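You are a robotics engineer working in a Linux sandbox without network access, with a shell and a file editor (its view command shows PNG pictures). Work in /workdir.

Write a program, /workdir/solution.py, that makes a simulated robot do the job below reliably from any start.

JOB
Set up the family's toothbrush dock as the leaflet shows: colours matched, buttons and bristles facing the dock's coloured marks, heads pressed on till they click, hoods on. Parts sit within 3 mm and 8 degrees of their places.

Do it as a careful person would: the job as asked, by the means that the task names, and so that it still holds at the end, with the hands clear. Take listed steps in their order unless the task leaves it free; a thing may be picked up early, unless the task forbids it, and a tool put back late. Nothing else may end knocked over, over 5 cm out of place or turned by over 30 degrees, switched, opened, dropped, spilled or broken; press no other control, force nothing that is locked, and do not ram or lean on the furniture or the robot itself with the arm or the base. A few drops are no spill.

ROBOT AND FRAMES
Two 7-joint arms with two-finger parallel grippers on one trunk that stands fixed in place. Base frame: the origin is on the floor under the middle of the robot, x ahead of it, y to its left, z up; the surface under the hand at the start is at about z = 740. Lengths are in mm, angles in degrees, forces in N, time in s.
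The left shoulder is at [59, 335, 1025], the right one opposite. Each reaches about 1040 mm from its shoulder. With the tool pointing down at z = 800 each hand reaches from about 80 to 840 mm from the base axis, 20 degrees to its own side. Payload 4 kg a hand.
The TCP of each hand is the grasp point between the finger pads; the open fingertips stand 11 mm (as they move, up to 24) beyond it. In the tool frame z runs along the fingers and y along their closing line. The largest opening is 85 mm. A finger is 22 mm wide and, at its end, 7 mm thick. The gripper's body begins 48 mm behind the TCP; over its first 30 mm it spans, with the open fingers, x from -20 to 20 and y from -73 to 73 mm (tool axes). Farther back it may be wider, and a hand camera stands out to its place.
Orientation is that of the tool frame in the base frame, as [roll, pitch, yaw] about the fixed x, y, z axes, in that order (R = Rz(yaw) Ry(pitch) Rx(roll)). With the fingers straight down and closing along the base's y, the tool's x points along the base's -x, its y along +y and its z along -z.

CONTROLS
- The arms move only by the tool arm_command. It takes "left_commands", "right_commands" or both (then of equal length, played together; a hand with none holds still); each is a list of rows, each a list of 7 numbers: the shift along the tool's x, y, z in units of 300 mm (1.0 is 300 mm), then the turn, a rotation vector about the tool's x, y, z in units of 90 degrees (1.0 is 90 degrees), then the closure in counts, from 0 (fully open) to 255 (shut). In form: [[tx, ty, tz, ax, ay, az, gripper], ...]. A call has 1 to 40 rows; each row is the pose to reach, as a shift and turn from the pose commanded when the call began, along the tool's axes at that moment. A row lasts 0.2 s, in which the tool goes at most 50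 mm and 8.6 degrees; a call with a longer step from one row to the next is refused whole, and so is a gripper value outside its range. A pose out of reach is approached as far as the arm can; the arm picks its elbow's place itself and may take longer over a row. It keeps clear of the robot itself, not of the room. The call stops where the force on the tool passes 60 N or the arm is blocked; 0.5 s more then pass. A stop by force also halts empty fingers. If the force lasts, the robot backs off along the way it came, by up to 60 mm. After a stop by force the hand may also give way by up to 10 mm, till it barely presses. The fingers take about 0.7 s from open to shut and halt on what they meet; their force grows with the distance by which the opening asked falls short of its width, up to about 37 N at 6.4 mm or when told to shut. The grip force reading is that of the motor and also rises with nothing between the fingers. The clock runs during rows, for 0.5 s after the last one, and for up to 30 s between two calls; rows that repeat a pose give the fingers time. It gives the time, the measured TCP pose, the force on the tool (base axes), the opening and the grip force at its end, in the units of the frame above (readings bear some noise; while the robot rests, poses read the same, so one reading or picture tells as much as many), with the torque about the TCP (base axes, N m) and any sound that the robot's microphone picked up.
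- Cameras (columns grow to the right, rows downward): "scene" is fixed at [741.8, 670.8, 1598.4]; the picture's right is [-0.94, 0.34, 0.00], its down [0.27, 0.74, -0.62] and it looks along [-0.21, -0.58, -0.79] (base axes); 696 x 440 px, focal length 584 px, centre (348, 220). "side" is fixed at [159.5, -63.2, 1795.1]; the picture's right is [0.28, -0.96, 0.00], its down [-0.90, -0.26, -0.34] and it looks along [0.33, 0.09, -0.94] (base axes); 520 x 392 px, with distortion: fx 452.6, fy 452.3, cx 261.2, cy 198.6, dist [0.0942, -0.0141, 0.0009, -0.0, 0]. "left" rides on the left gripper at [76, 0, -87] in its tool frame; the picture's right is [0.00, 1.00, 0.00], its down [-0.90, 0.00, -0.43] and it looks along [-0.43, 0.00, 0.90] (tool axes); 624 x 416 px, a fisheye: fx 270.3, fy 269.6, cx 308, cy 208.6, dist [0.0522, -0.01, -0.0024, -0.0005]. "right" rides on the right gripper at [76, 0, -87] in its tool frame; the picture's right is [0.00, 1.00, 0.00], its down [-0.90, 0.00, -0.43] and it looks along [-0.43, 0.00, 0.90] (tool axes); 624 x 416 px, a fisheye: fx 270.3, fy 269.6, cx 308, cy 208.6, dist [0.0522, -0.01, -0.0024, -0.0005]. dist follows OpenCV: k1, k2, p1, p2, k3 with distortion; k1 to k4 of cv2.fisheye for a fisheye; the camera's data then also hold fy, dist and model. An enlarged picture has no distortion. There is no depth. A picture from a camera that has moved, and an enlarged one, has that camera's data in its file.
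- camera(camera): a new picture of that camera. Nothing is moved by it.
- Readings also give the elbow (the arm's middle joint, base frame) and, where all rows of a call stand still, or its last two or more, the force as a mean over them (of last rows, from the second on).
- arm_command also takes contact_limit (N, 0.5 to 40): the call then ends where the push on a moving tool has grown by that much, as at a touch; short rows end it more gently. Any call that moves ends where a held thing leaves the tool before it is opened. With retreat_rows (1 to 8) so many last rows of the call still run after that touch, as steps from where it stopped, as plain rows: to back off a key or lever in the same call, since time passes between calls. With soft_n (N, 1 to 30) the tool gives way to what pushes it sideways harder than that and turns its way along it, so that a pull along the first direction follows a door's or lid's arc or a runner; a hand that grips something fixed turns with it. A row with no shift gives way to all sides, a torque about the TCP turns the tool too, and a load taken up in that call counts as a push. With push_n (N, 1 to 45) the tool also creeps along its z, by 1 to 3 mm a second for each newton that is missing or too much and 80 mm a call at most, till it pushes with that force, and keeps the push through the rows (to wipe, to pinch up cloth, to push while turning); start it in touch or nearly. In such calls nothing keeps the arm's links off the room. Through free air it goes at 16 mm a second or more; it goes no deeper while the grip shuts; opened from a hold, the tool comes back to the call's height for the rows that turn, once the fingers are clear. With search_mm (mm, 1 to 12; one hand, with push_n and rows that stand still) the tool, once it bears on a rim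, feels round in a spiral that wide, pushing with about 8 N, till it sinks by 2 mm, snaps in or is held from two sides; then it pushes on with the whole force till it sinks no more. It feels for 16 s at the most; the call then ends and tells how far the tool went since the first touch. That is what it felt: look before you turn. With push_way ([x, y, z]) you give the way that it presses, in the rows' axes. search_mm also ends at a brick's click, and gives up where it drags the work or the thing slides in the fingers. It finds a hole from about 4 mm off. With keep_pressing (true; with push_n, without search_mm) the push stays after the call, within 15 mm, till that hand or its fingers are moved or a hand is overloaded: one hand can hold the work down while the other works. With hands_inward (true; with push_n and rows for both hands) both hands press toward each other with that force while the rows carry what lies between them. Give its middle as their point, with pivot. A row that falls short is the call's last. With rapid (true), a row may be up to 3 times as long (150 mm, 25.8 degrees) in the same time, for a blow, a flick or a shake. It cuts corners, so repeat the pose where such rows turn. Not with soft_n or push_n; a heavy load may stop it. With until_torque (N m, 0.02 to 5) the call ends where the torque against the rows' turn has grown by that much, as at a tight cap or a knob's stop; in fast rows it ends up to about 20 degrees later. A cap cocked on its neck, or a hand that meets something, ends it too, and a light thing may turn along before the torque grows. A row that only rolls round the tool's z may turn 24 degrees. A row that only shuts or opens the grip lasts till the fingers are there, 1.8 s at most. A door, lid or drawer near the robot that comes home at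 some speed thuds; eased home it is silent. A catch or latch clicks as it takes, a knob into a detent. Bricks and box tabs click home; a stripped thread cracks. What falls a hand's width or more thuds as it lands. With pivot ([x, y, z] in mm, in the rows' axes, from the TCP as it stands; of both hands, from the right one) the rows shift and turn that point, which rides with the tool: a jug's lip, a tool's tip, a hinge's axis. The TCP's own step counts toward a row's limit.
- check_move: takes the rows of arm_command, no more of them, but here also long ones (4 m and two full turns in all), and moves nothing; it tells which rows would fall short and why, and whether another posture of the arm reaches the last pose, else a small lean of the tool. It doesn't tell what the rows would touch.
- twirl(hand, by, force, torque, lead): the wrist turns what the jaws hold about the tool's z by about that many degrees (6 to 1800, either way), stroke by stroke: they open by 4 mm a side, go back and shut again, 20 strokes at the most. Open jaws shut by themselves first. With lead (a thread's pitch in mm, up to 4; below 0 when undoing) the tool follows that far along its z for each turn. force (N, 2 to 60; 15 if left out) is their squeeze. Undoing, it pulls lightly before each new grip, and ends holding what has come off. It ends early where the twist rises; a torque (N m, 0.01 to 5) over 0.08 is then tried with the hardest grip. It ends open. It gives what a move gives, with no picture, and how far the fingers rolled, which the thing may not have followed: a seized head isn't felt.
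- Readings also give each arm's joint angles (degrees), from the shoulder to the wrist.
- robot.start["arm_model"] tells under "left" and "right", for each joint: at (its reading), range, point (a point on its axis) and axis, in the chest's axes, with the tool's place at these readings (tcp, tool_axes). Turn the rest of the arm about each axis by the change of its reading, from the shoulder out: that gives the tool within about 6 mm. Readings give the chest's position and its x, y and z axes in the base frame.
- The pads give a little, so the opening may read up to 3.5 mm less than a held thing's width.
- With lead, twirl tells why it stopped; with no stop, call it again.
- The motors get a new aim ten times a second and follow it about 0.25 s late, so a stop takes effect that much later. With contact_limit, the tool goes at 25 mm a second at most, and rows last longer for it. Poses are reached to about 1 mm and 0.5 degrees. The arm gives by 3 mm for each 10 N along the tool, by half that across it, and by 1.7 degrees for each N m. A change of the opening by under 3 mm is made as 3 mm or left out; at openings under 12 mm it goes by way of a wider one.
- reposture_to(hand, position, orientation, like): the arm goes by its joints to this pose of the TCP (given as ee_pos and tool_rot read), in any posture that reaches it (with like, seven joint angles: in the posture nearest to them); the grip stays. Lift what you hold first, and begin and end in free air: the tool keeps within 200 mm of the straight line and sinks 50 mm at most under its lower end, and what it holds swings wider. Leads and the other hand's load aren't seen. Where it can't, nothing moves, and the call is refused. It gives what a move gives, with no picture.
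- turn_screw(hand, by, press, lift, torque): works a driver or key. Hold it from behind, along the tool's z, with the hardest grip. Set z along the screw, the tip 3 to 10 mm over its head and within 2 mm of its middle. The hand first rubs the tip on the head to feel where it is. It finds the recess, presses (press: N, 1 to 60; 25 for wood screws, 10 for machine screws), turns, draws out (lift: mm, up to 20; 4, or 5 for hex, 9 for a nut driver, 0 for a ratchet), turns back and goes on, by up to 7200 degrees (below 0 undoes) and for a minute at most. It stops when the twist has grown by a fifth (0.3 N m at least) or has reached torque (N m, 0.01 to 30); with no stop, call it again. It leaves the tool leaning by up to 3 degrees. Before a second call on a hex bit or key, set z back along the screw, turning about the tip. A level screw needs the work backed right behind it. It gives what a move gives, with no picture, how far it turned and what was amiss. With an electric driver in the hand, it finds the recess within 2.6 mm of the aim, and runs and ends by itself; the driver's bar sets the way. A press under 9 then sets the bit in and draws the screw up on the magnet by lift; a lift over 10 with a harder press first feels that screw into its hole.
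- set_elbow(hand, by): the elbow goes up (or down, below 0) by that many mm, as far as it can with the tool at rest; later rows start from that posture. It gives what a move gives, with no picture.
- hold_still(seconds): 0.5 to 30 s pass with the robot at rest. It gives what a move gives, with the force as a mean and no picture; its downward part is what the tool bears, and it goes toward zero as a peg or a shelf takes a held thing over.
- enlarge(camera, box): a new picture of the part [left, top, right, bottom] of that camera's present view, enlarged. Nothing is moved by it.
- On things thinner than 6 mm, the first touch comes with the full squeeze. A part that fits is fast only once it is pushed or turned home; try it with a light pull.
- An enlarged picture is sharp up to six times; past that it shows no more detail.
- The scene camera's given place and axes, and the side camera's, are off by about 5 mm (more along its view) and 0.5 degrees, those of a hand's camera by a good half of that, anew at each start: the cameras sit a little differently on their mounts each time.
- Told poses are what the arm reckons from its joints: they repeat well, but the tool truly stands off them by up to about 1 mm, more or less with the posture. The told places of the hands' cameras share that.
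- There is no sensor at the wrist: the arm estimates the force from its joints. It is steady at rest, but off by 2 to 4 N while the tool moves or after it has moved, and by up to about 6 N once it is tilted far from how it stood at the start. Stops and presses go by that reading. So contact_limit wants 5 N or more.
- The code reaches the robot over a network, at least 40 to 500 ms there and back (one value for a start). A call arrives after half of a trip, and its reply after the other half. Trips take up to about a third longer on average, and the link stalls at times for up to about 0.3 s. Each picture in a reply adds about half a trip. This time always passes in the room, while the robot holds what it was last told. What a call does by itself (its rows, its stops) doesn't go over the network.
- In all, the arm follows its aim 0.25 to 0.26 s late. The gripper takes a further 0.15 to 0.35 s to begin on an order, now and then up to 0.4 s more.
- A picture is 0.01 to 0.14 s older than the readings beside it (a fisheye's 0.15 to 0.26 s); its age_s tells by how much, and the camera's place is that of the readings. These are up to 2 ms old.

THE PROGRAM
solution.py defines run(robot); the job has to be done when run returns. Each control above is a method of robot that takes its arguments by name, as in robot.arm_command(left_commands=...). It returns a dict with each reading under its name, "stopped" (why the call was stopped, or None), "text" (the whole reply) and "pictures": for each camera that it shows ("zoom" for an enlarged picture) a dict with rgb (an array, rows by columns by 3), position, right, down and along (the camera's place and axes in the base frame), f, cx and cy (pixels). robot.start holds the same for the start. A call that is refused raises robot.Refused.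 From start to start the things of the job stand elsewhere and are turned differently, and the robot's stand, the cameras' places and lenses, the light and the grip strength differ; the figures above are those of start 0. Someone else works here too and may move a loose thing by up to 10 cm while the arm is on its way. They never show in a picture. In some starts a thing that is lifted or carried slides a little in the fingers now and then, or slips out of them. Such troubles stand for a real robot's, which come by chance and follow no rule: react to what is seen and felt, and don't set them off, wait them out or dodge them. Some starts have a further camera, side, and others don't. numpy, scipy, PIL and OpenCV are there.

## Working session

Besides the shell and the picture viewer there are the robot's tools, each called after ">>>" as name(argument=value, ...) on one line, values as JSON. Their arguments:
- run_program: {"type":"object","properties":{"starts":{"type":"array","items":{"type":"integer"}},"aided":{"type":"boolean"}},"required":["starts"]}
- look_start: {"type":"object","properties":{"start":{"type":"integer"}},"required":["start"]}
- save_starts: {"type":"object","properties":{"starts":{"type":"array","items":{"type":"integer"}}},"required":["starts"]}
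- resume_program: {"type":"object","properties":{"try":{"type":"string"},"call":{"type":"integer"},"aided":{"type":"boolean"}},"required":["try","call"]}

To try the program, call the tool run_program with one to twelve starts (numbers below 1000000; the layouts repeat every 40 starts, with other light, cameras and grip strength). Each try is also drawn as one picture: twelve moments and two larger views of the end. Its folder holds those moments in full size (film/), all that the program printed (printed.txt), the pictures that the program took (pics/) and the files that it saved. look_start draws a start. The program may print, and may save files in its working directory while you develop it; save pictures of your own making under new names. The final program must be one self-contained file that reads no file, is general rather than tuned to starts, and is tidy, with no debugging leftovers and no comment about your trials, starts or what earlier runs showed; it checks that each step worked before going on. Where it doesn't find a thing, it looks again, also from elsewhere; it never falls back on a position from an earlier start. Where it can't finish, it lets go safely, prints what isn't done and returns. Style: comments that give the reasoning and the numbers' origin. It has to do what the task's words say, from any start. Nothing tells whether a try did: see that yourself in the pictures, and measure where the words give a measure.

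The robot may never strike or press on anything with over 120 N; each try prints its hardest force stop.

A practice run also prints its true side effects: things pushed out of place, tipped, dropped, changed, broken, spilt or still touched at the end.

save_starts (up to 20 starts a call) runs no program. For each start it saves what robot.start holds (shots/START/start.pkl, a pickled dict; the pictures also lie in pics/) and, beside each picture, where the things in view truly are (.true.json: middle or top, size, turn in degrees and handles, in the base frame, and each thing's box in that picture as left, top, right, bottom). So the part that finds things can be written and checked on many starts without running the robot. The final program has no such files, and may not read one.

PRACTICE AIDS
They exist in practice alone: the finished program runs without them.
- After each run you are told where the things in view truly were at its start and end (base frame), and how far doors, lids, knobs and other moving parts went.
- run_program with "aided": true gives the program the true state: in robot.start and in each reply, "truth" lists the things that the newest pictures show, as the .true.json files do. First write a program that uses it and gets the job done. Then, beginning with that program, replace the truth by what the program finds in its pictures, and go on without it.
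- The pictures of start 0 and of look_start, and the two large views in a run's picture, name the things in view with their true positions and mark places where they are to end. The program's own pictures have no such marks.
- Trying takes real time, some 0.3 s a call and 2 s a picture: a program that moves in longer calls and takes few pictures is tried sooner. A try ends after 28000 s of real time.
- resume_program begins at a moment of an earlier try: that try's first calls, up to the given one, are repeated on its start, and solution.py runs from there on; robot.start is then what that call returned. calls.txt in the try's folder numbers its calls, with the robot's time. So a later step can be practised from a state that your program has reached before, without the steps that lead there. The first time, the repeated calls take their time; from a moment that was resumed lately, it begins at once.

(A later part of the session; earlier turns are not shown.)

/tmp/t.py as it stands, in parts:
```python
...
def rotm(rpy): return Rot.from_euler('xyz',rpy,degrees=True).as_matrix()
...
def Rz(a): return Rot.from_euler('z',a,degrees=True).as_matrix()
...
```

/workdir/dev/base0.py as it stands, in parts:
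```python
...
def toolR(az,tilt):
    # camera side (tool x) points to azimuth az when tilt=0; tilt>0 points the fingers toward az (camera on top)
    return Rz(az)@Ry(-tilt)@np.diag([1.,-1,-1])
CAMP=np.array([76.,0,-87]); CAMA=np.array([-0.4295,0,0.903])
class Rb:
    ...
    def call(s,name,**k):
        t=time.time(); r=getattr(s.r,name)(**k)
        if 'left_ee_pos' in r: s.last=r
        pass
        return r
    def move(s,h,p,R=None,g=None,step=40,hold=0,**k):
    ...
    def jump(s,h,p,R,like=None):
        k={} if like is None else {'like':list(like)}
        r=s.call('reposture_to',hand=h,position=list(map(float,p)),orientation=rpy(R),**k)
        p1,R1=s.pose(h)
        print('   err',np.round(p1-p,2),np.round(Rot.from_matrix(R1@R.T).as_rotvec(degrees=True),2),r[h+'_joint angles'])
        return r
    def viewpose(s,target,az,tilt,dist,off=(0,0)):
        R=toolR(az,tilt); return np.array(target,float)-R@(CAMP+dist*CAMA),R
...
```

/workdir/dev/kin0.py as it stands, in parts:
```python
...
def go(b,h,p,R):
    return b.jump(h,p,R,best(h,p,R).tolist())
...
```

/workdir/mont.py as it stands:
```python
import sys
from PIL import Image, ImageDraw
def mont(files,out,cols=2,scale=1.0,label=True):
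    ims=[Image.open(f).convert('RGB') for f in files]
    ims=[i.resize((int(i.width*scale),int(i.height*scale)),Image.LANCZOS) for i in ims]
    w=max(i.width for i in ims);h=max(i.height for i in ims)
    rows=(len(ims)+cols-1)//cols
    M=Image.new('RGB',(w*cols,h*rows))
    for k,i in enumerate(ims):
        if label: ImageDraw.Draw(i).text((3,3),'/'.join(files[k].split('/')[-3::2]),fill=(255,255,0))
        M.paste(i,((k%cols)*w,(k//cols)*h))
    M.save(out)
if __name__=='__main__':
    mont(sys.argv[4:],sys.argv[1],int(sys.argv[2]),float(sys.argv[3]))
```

View /tmp/c.png

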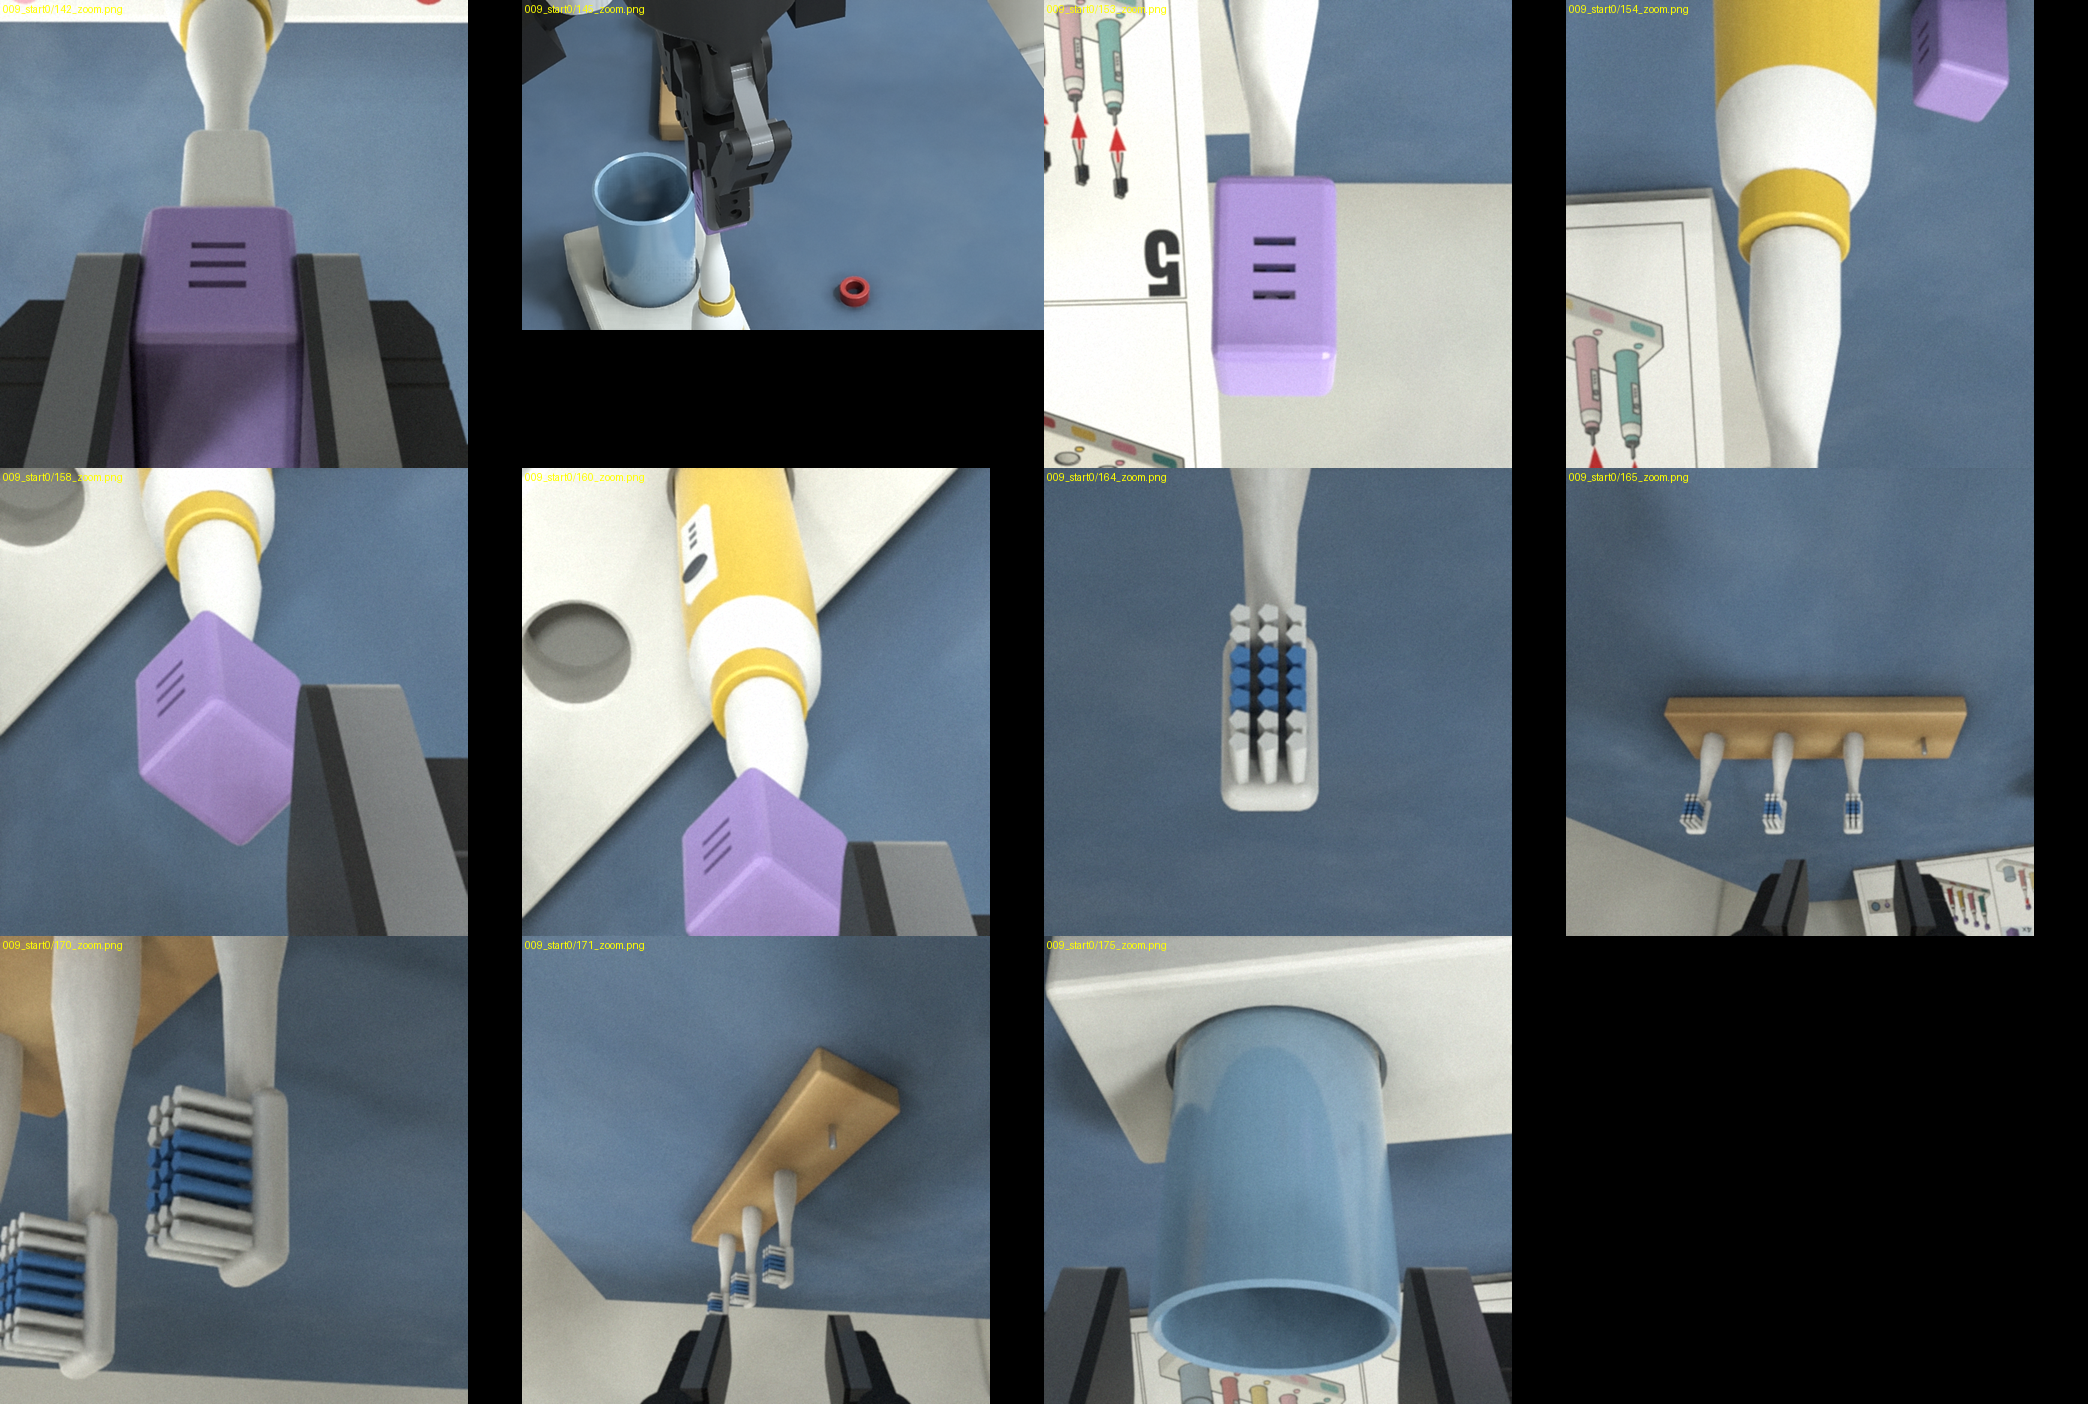

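```bash
cd /workdir
cat > dev/rect.py <<'EOF'
import numpy as np, cv2, json
def rect(f,o,ex,ez,xr,zr,s=12,step=5):
    c=json.load(open(f[:-3]+'json')); im=cv2.imread(f)
    P=np.array(c['position']);R=np.array([c['right'],c['down'],c['along']])
    o=np.array(o,float)
    if ex is None:
        d=o-P; ex=np.cross(d,ez); ex/=np.linalg.norm(ex)
    X,Z=np.meshgrid(np.arange(xr[0],xr[1],1/s),np.arange(zr[1],zr[0],-1/s))
    W=o+X[...,None]*np.array(ex)+Z[...,None]*np.array(ez); C=(W-P)@R.T
    out=cv2.remap(im,(c['f']*C[...,0]/C[...,2]+c['cx']-.5).astype('f4'),(c['f']*C[...,1]/C[...,2]+c['cy']-.5).astype('f4'),cv2.INTER_CUBIC)
    g=out.copy()
    for x in range(int(np.ceil(xr[0]/step))*step,xr[1],step):
        cv2.line(g,(int((x-xr[0])*s),0),(int((x-xr[0])*s),9999),(0,255,0),1); cv2.putText(out,str(x),(int((x-xr[0])*s)+2,12),0,.4,(0,255,255)); cv2.putText(g,str(x),(int((x-xr[0])*s)+2,12),0,.4,(0,255,255))
    for z in range(int(np.ceil(zr[0]/step))*step,zr[1],step):
        cv2.line(g,(0,int((zr[1]-z)*s)),(9999,int((zr[1]-z)*s)),(0,255,0),1); cv2.putText(out,str(z),(2,int((zr[1]-z)*s)-2),0,.4,(0,255,255)); cv2.putText(g,str(z),(2,int((zr[1]-z)*s)-2),0,.4,(0,255,255))
    return cv2.addWeighted(out,.7,g,.3,0)
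def row(L):
    h=max(i.shape[0] for i in L)
    return np.hstack([np.pad(i,((0,h-i.shape[0]),(0,4),(0,0))) for i in L])
EOF
python3 - <<'EOF'
import sys; sys.path.insert(0,'dev')
from rect import *
up=[0,0,1]
a=rect('runs/005_start0/pics/012_zoom.png',[481,201,740],None,up,(-17,17),(115,175),14)
b=rect('runs/005_start0/pics/013_zoom.png',[481,201,740],None,up,(-22,22),(-12,175),4.6,10)
n=np.array([np.cos(np.radians(223)),np.sin(np.radians(223)),0])
c=rect('runs/005_start0/pics/007_zoom.png',np.array([481,201,740])+14*n,None,up,(-15,15),(55,135),10)
# head held, side view (tool at 560,-60,1150; foot 70 below)
d=rect('runs/008_start0/pics/089_zoom.png',[560,-63,1080],None,up,(-15,15),(-5,80),10)
ax=np.array([474,-258,756])+3*np.array([np.cos(np.radians(-19)),np.sin(np.radians(-19)),0])
ey=np.array([np.cos(np.radians(-19)),np.sin(np.radians(-19)),0]); ex=np.array([ey[1],-ey[0],0])
e=rect('runs/009_start0/pics/170_zoom.png',ax-5.5*ex,ey,up,(-17,8),(42,80),18)
cv2.imwrite('/tmp/a.png',row([a,b,c,d,e]))
EOF
```

```text
(no output)
```

View /tmp/a.png

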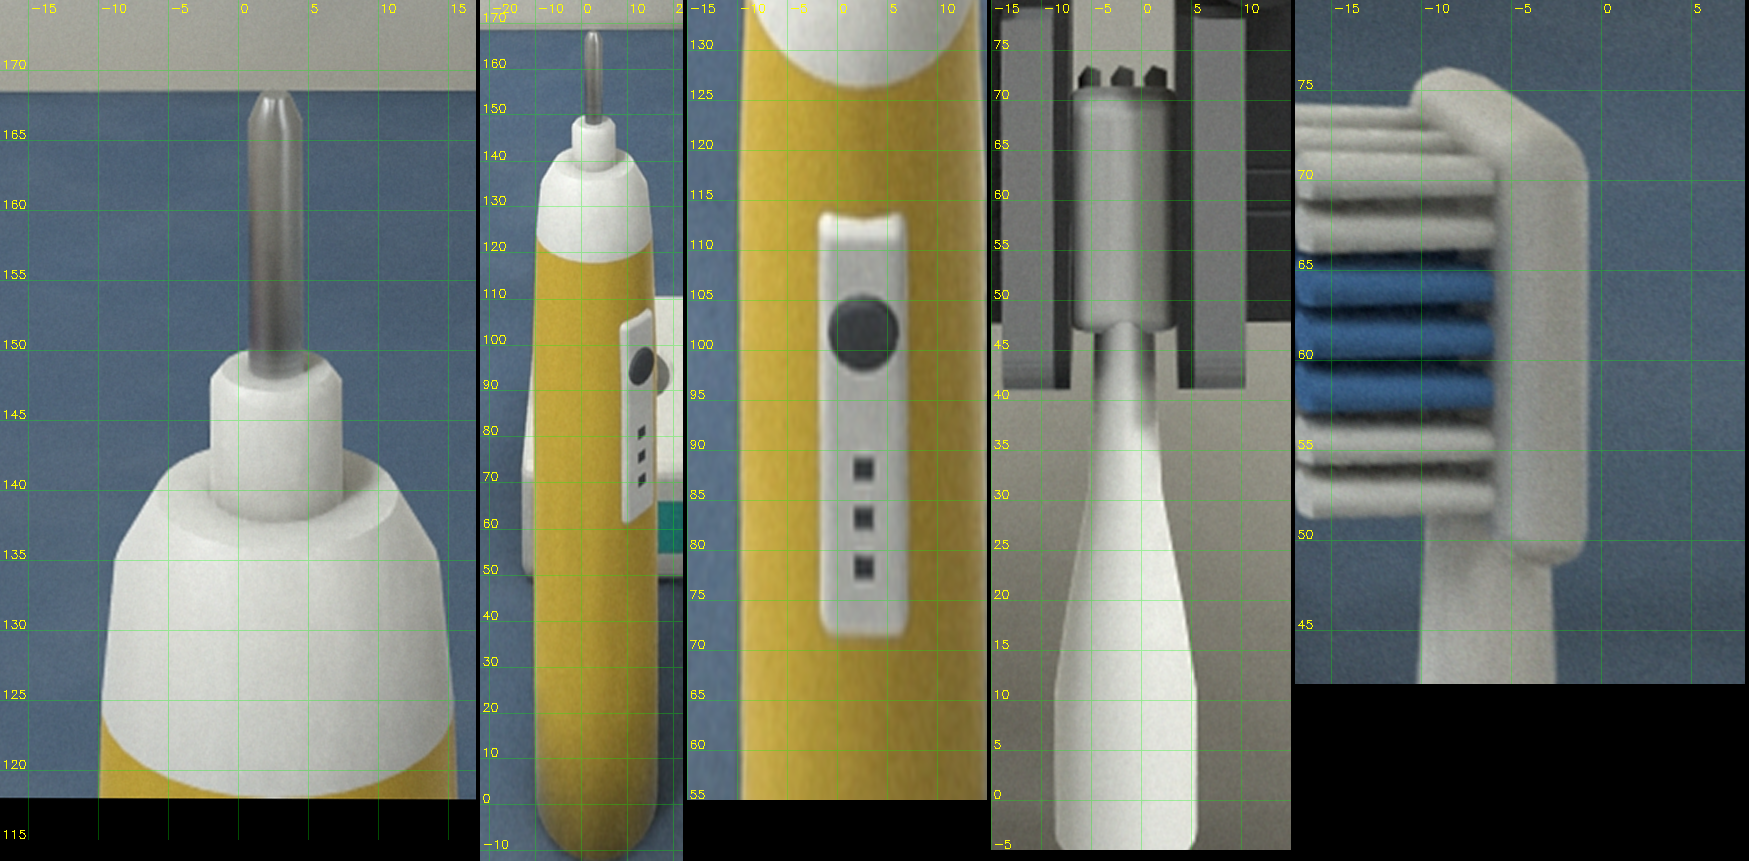

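```bash
cd /workdir
cat dev/base0.py > /tmp/t.py; cat >> /tmp/t.py <<'EOF'
import json
def proj(p,X):
    C=np.array([p['right'],p['down'],p['along']])@(np.array(X)-p['position']); r=np.hypot(C[0],C[1]); th=np.arctan2(r,C[2]); k=p['dist']
    td=th*(1+k[0]*th**2+k[1]*th**4+k[2]*th**6+k[3]*th**8); return np.array([p['cx']+p['f']*td*C[0]/r,p['cy']+p['fy']*td*C[1]/r])
import collections
S=collections.defaultdict(list)
for s in range(20):
    st=pickle.load(open(f'shots/{s}/start.pkl','rb')); o=[]
    for h in ('left','right'):
        p=st['pictures'][h]; R=rotm(st[h+'_tool_rot'])
        o+=[(R.T@(p['position']-st[h+'_ee_pos'])).round(1),(R.T@p['along']).round(4)]
        im=p['rgb'].astype(float); L=np.log(im+4)
        blue=(L[...,2]-L[...,0]>0.25)&(im[...,2]>40); tab=np.median(L[blue],0); S['table abs'].append(tab)
        for t in json.load(open(f'shots/{s}/pics/000_{h}.true.json'))['things']:
            c=np.array(t['centre']); n=t['name']
            if 'handle' in n: c[2]=790
            elif 'hood' in n: c[2]=765
            elif 'dock' in n: c=c+Rz(t['yaw'])@[15,25,17]
            elif 'head' in n: c[2]=756; c+=Rz(t['yaw'])@[22,0,0]; n='wood'
            elif 'beaker' in n: c[2]=770
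            else: continue
            u=proj(p,c).astype(int)
            if 60<u[0]<560 and 5<u[1]<240: S[n].append(np.median(L[u[1]-1:u[1]+2,u[0]-1:u[0]+2].reshape(-1,3),0)-tab)
    if s<6: print(s,*o)
for n,v in S.items():
    v=np.array(v); f=np.stack([v[:,0]-v[:,1],v[:,2]-v[:,1],v[:,1]],1)
    print(n,len(v),'R-G',np.percentile(f[:,0],[0,10,50,90,100]).round(2),'B-G',np.percentile(f[:,1],[0,10,50,90,100]).round(2),'G',np.percentile(f[:,2],[0,10,50,90,100]).round(2))
EOF
python3 /tmp/t.py; python3 mont.py /tmp/a.png 4 0.75 shots/{1,2,3,4,5,7,10,13,14,17,18,19}/pics/000_right.png
```

```text
0 [ 76.5   0.  -86.8] [-0.4292 -0.0019  0.9032] [ 77.3   0.1 -86.9] [-0.4281 -0.001   0.9036]
1 [ 76.4  -0.4 -86.7] [-4.316e-01 -4.000e-04  9.020e-01] [ 77.2   0.1 -87.1] [-0.4323 -0.0011  0.9017]
2 [ 76.3   0.5 -86.5] [-4.311e-01 -6.000e-04  9.023e-01] [ 75.8   0.9 -86.9] [-4.310e-01 -3.000e-04  9.023e-01]
3 [ 76.4  -0.1 -86.6] [-0.4308  0.0018  0.9024] [ 75.7   0.5 -87.2] [-4.299e-01  6.000e-04  9.029e-01]
4 [ 76.6  -0.1 -86.6] [-4.299e-01 -1.000e-04  9.028e-01] [ 77.    1.  -86.9] [-4.295e-01  6.000e-04  9.031e-01]
5 [ 75.6   0.3 -86.6] [-0.4293 -0.0012  0.9032] [ 75.   -0.2 -86.9] [-4.290e-01 -2.000e-04  9.033e-01]
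table abs 40 R-G [-0.81 -0.21 -0.17 -0.15 -0.12] B-G [-0.06  0.11  0.13  0.18  0.22] G [4.26 4.44 4.64 4.79 4.96]
pink toothbrush handle 20 R-G [0.21 0.5  0.63 0.7  1.32] B-G [-0.2  -0.12 -0.04 -0.01  0.11] G [-0.46 -0.25 -0.    0.33  0.85]
bristle hood 119 R-G [0.24 0.32 0.35 0.39 1.06] B-G [-0.06  0.12  0.16  0.19  0.33] G [-0.03  0.08  0.25  0.46  0.64]
yellow toothbrush handle 15 R-G [0.28 0.33 0.37 0.4  0.41] B-G [-1.22 -1.15 -1.09 -0.83 -0.48] G [-0.17  0.03  0.29  0.42  0.45]
red toothbrush handle 25 R-G [0.2  0.21 1.2  1.32 1.8 ] B-G [-0.29 -0.22 -0.18 -0.12  0.04] G [-0.94 -0.86 -0.68  0.47  0.68]
wood 55 R-G [0.17 0.25 0.39 0.42 0.8 ] B-G [-0.64 -0.58 -0.53 -0.21 -0.03] G [-0.05  0.1   0.24  0.53  0.81]
toothbrush dock 8 R-G [0.2  0.21 0.21 0.21 0.21] B-G [-0.25 -0.25 -0.24 -0.18 -0.16] G [0.36 0.44 0.58 0.67 0.71]
rinsing beaker 13 R-G [-0.21 -0.1  -0.04  0.04  0.36] B-G [-0.06 -0.05 -0.01  0.05  0.1 ] G [-1.68 -1.3   0.08  0.25  0.34]
teal toothbrush handle 1 R-G [-0.58 -0.58 -0.58 -0.58 -0.58] B-G [-0.23 -0.23 -0.23 -0.23 -0.23] G [0.15 0.15 0.15 0.15 0.15]
```

View /tmp/a.png

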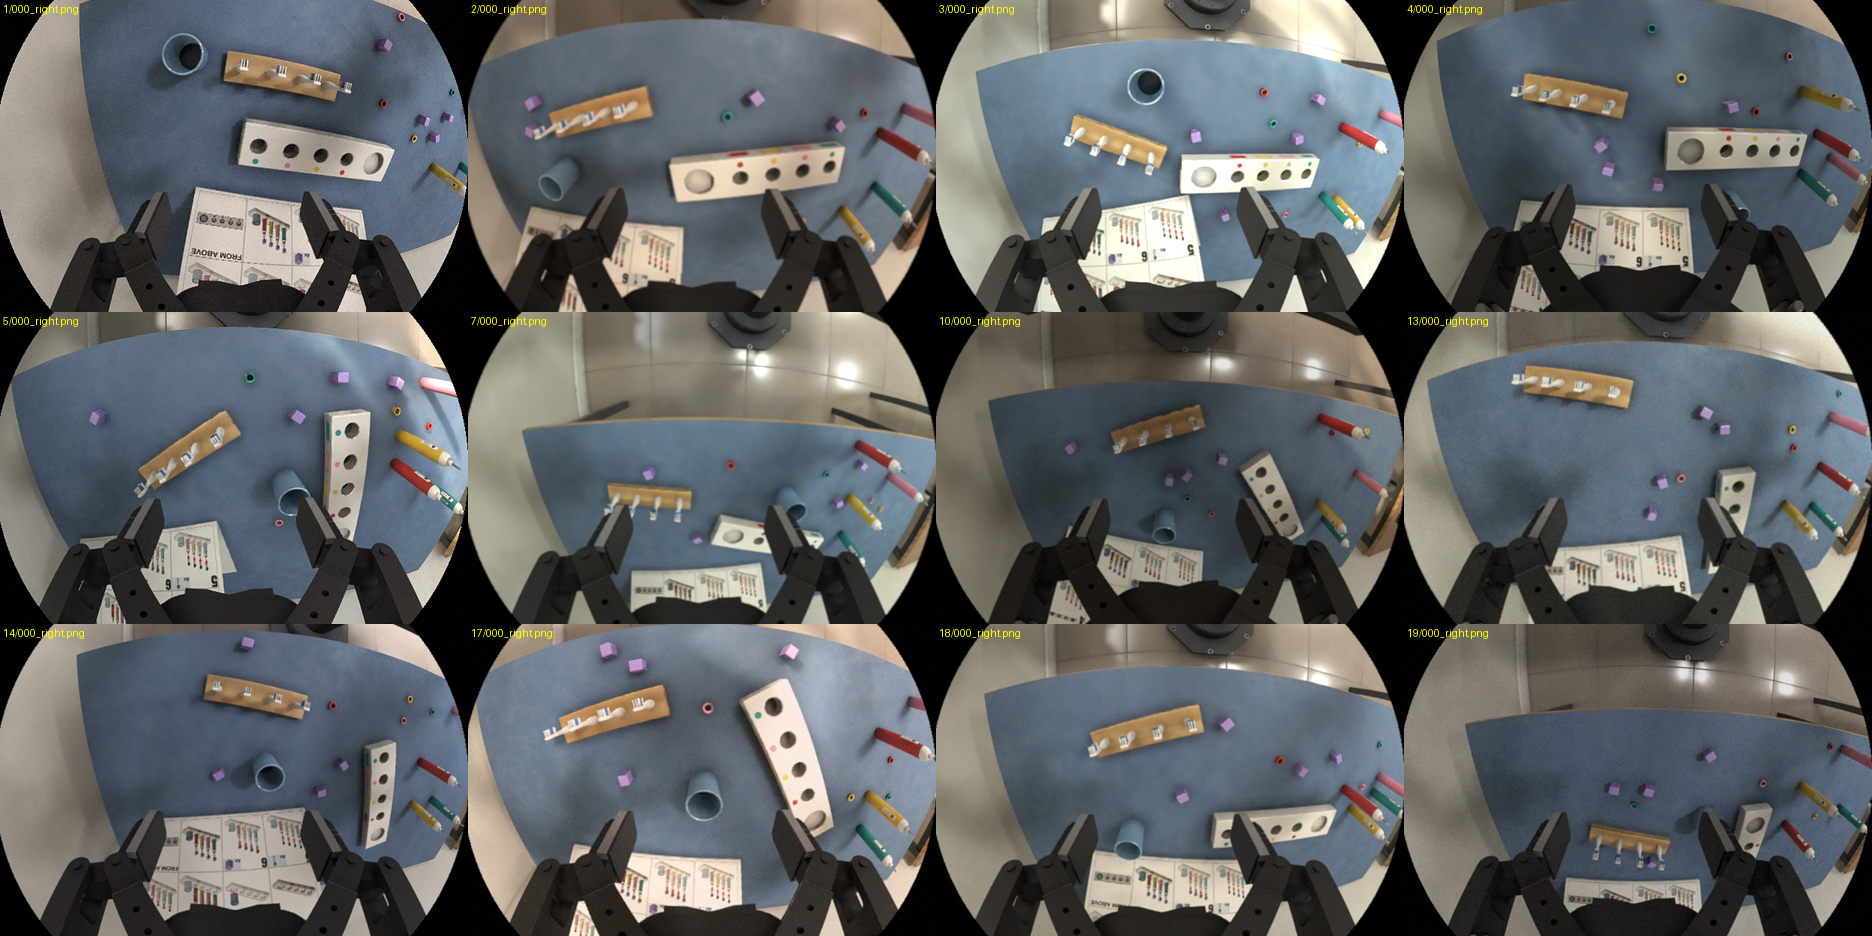

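```bash
cd /workdir
mkdir -p dev/src; cat > dev/src/00_head.py <<'EOF'
"""Sets up the toothbrush dock in the leaflet's order: beaker, handles, collar rings, heads, hoods.

All lengths are mm and all angles degrees. Poses are 4 x 4 matrices in the base frame.
"""
import itertools

import cv2
import numpy as np
from scipy import ndimage
from scipy.spatial import ConvexHull
from scipy.spatial.transform import Rotation

# ---------------------------------------------------------------------------------------------
# Poses
# ---------------------------------------------------------------------------------------------

UP = np.array([0.0, 0.0, 1.0])


def pose(position=(0, 0, 0), axes=np.eye(3)):
    T = np.eye(4)
    T[:3, :3], T[:3, 3] = axes, position
    return T


def spin(vector):
    return Rotation.from_rotvec(vector, degrees=True).as_matrix()


def spin_vector(axes):
    return Rotation.from_matrix(axes).as_rotvec(degrees=True)


def upright(position, yaw=0.0):
    return pose(position, spin([0, 0, yaw]))


def shifted(T, by):
    return pose(T[:3, 3] + by, T[:3, :3])


def inverse(T):
    return pose(-T[:3, :3].T @ T[:3, 3], T[:3, :3].T)


def apply(T, points):
    return np.asarray(points, float) @ T[:3, :3].T + T[:3, 3]


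def yaw_of(T):
    return np.degrees(np.arctan2(T[1, 0], T[0, 0]))


def lean_of(T):
    return np.degrees(np.arccos(np.clip(T[2, 2], -1, 1)))


def wrap(angle, period=360.0):
    return (angle + period / 2) % period - period / 2


def unit(vector):
    return vector / np.maximum(np.linalg.norm(vector, axis=-1, keepdims=True), 1e-9)


def gap(A, B):
    """Distance and angle between two poses."""
    return np.linalg.norm(A[:3, 3] - B[:3, 3]), np.linalg.norm(spin_vector(A[:3, :3].T @ B[:3, :3]))


def between(A, B, share):
    turn = spin(share * spin_vector(A[:3, :3].T @ B[:3, :3]))
    return pose(A[:3, 3] + share * (B[:3, 3] - A[:3, 3]), A[:3, :3] @ turn)


def tool_axes(azimuth, tilt):
    """Fingers closing level, the camera's side facing `azimuth`; `tilt` swings the tips that way."""
    return spin([0, 0, azimuth]) @ spin([0, -tilt, 0]) @ np.diag([1.0, -1.0, -1.0])


EOF
cat > build.py <<'EOF'
import sys,glob
src=''.join(open(f).read() for f in sorted(glob.glob('/workdir/dev/src/*.py')))
extra=''.join('\n\n'+open(f).read() for f in sys.argv[1:])
open('/workdir/solution.py','w').write(src.rstrip('\n')+'\n'+extra)
open('/workdir/dev/lib.py','w').write(src)
EOF
cat dev/base0.py dev/kin0.py > solution.py; cat >> solution.py <<'EOF'
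LOG=[]
def snap(b,h,box=None):
    r=b.call('camera',camera=h) if box is None else b.call('enlarge',camera=h,box=box)
    p=r['pictures'][h if box is None else 'zoom']
    LOG.append(dict(pic=p,hand=h,last={k:v for k,v in b.last.items() if k.startswith(h)},truth=r.get('truth'),keys=list(r)))
def run(robot):
    b=Rb(robot)
    T={t['name']:t for t in robot.start['truth']}
    D=np.array(T['toothbrush dock']['centre'])+[0,0,17]
    for h,s in (('right',-1),('left',1)):
        b.move(h,b.pose(h)[0]*[1,1,0]+[0,0,1090])
    for h,s in (('right',-1),('left',1)):
        go(b,h,[300,s*430,1120],toolR(0,0))
    for h,s in (('right',-1),('left',1)):
        for x,y,t in ((420,380,15),(420,110,15),(680,110,25),(680,380,25)):
            b.move(h,[x,s*y,1090],toolR(0,t),hold=2); snap(b,h)
        for az,t in ((0,25),(70,10),(-70,10),(s*-130,0),(0,45)):
            p,R=b.viewpose(D,az,t,380)
            p[2]=max(p[2],1080); S=np.array([60,s*330,0]); w=p-309.5*R[:,2]-S; w[2]=0; d=np.linalg.norm(w)
            if d>600: p-=w/d*(d-600)
            b.move(h,b.pose(h)[0]*.5+p*.5,toolR(0,10)); b.move(h,p,R,hold=2)
            pp,R=b.pose(h); c=R.T@(D-pp)-CAMP
            x=c[1]; y=c@np.array([-0.903,0,-0.4295]); z=c@CAMA
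            r=np.hypot(x,y)+1e-9; th=np.arctan2(r,z); u=308+270.3*th*x/r; v=208.6+269.6*th*y/r; hp=270*170/np.linalg.norm(c)
            try: snap(b,h,[int(max(0,u-hp)),int(max(0,v-hp)),int(min(623,u+hp)),int(min(415,v+hp))])
            except Exception as e: print(e)
        b.move(h,[450,s*250,1100],toolR(0,0)); b.move(h,[300,s*430,1120],toolR(0,0))
    pickle.dump(LOG,open('log.pkl','wb'))
    if abs(D[0]-569)<1:
        h='left'; b.move(h,[600,100,1000],toolR(0,0))
        r=robot.check_move(left_commands=[[0,0,.3,0,0,0,0],[1,0,.3,0,0,0,0],[2,0,.3,0,0,0,0],[0,0,0,0,0,1.9,0]]); print(r)
        r=robot.check_move(left_commands=[[0,0,.3,0,0,0,0]]); print(r)
        r=robot.check_move(left_commands=[[0,0,.3,0,0,0,0],[-1,2,-.3,0,0,0,0]]); print(r)
        for mode in ((10,1,2),(10,5,2),(10,5,6),(3,1,2),(30,15,2)):
            L,n,hold=mode; o=[]
            for i in range(5):
                robot.arm_command(left_commands=[[0,0,-L/300,0,0,0,0]]*2)
                r=robot.arm_command(left_commands=[[0,0,L/300*min(1,(k+1)/n),0,0,0,0] for k in range(n+hold)])
                o.append(np.round(np.array(r['left_ee_pos'])-[600,100,1000],1).tolist())
            print('MODE',mode,o)
        o=[]
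        for i in range(16):
            r=robot.arm_command(left_commands=[[0,0,2/300,0,0,0,0]]); o.append(r['left_ee_pos'])
        print('MODE down',o)
EOF
```

```text
(no output)
```

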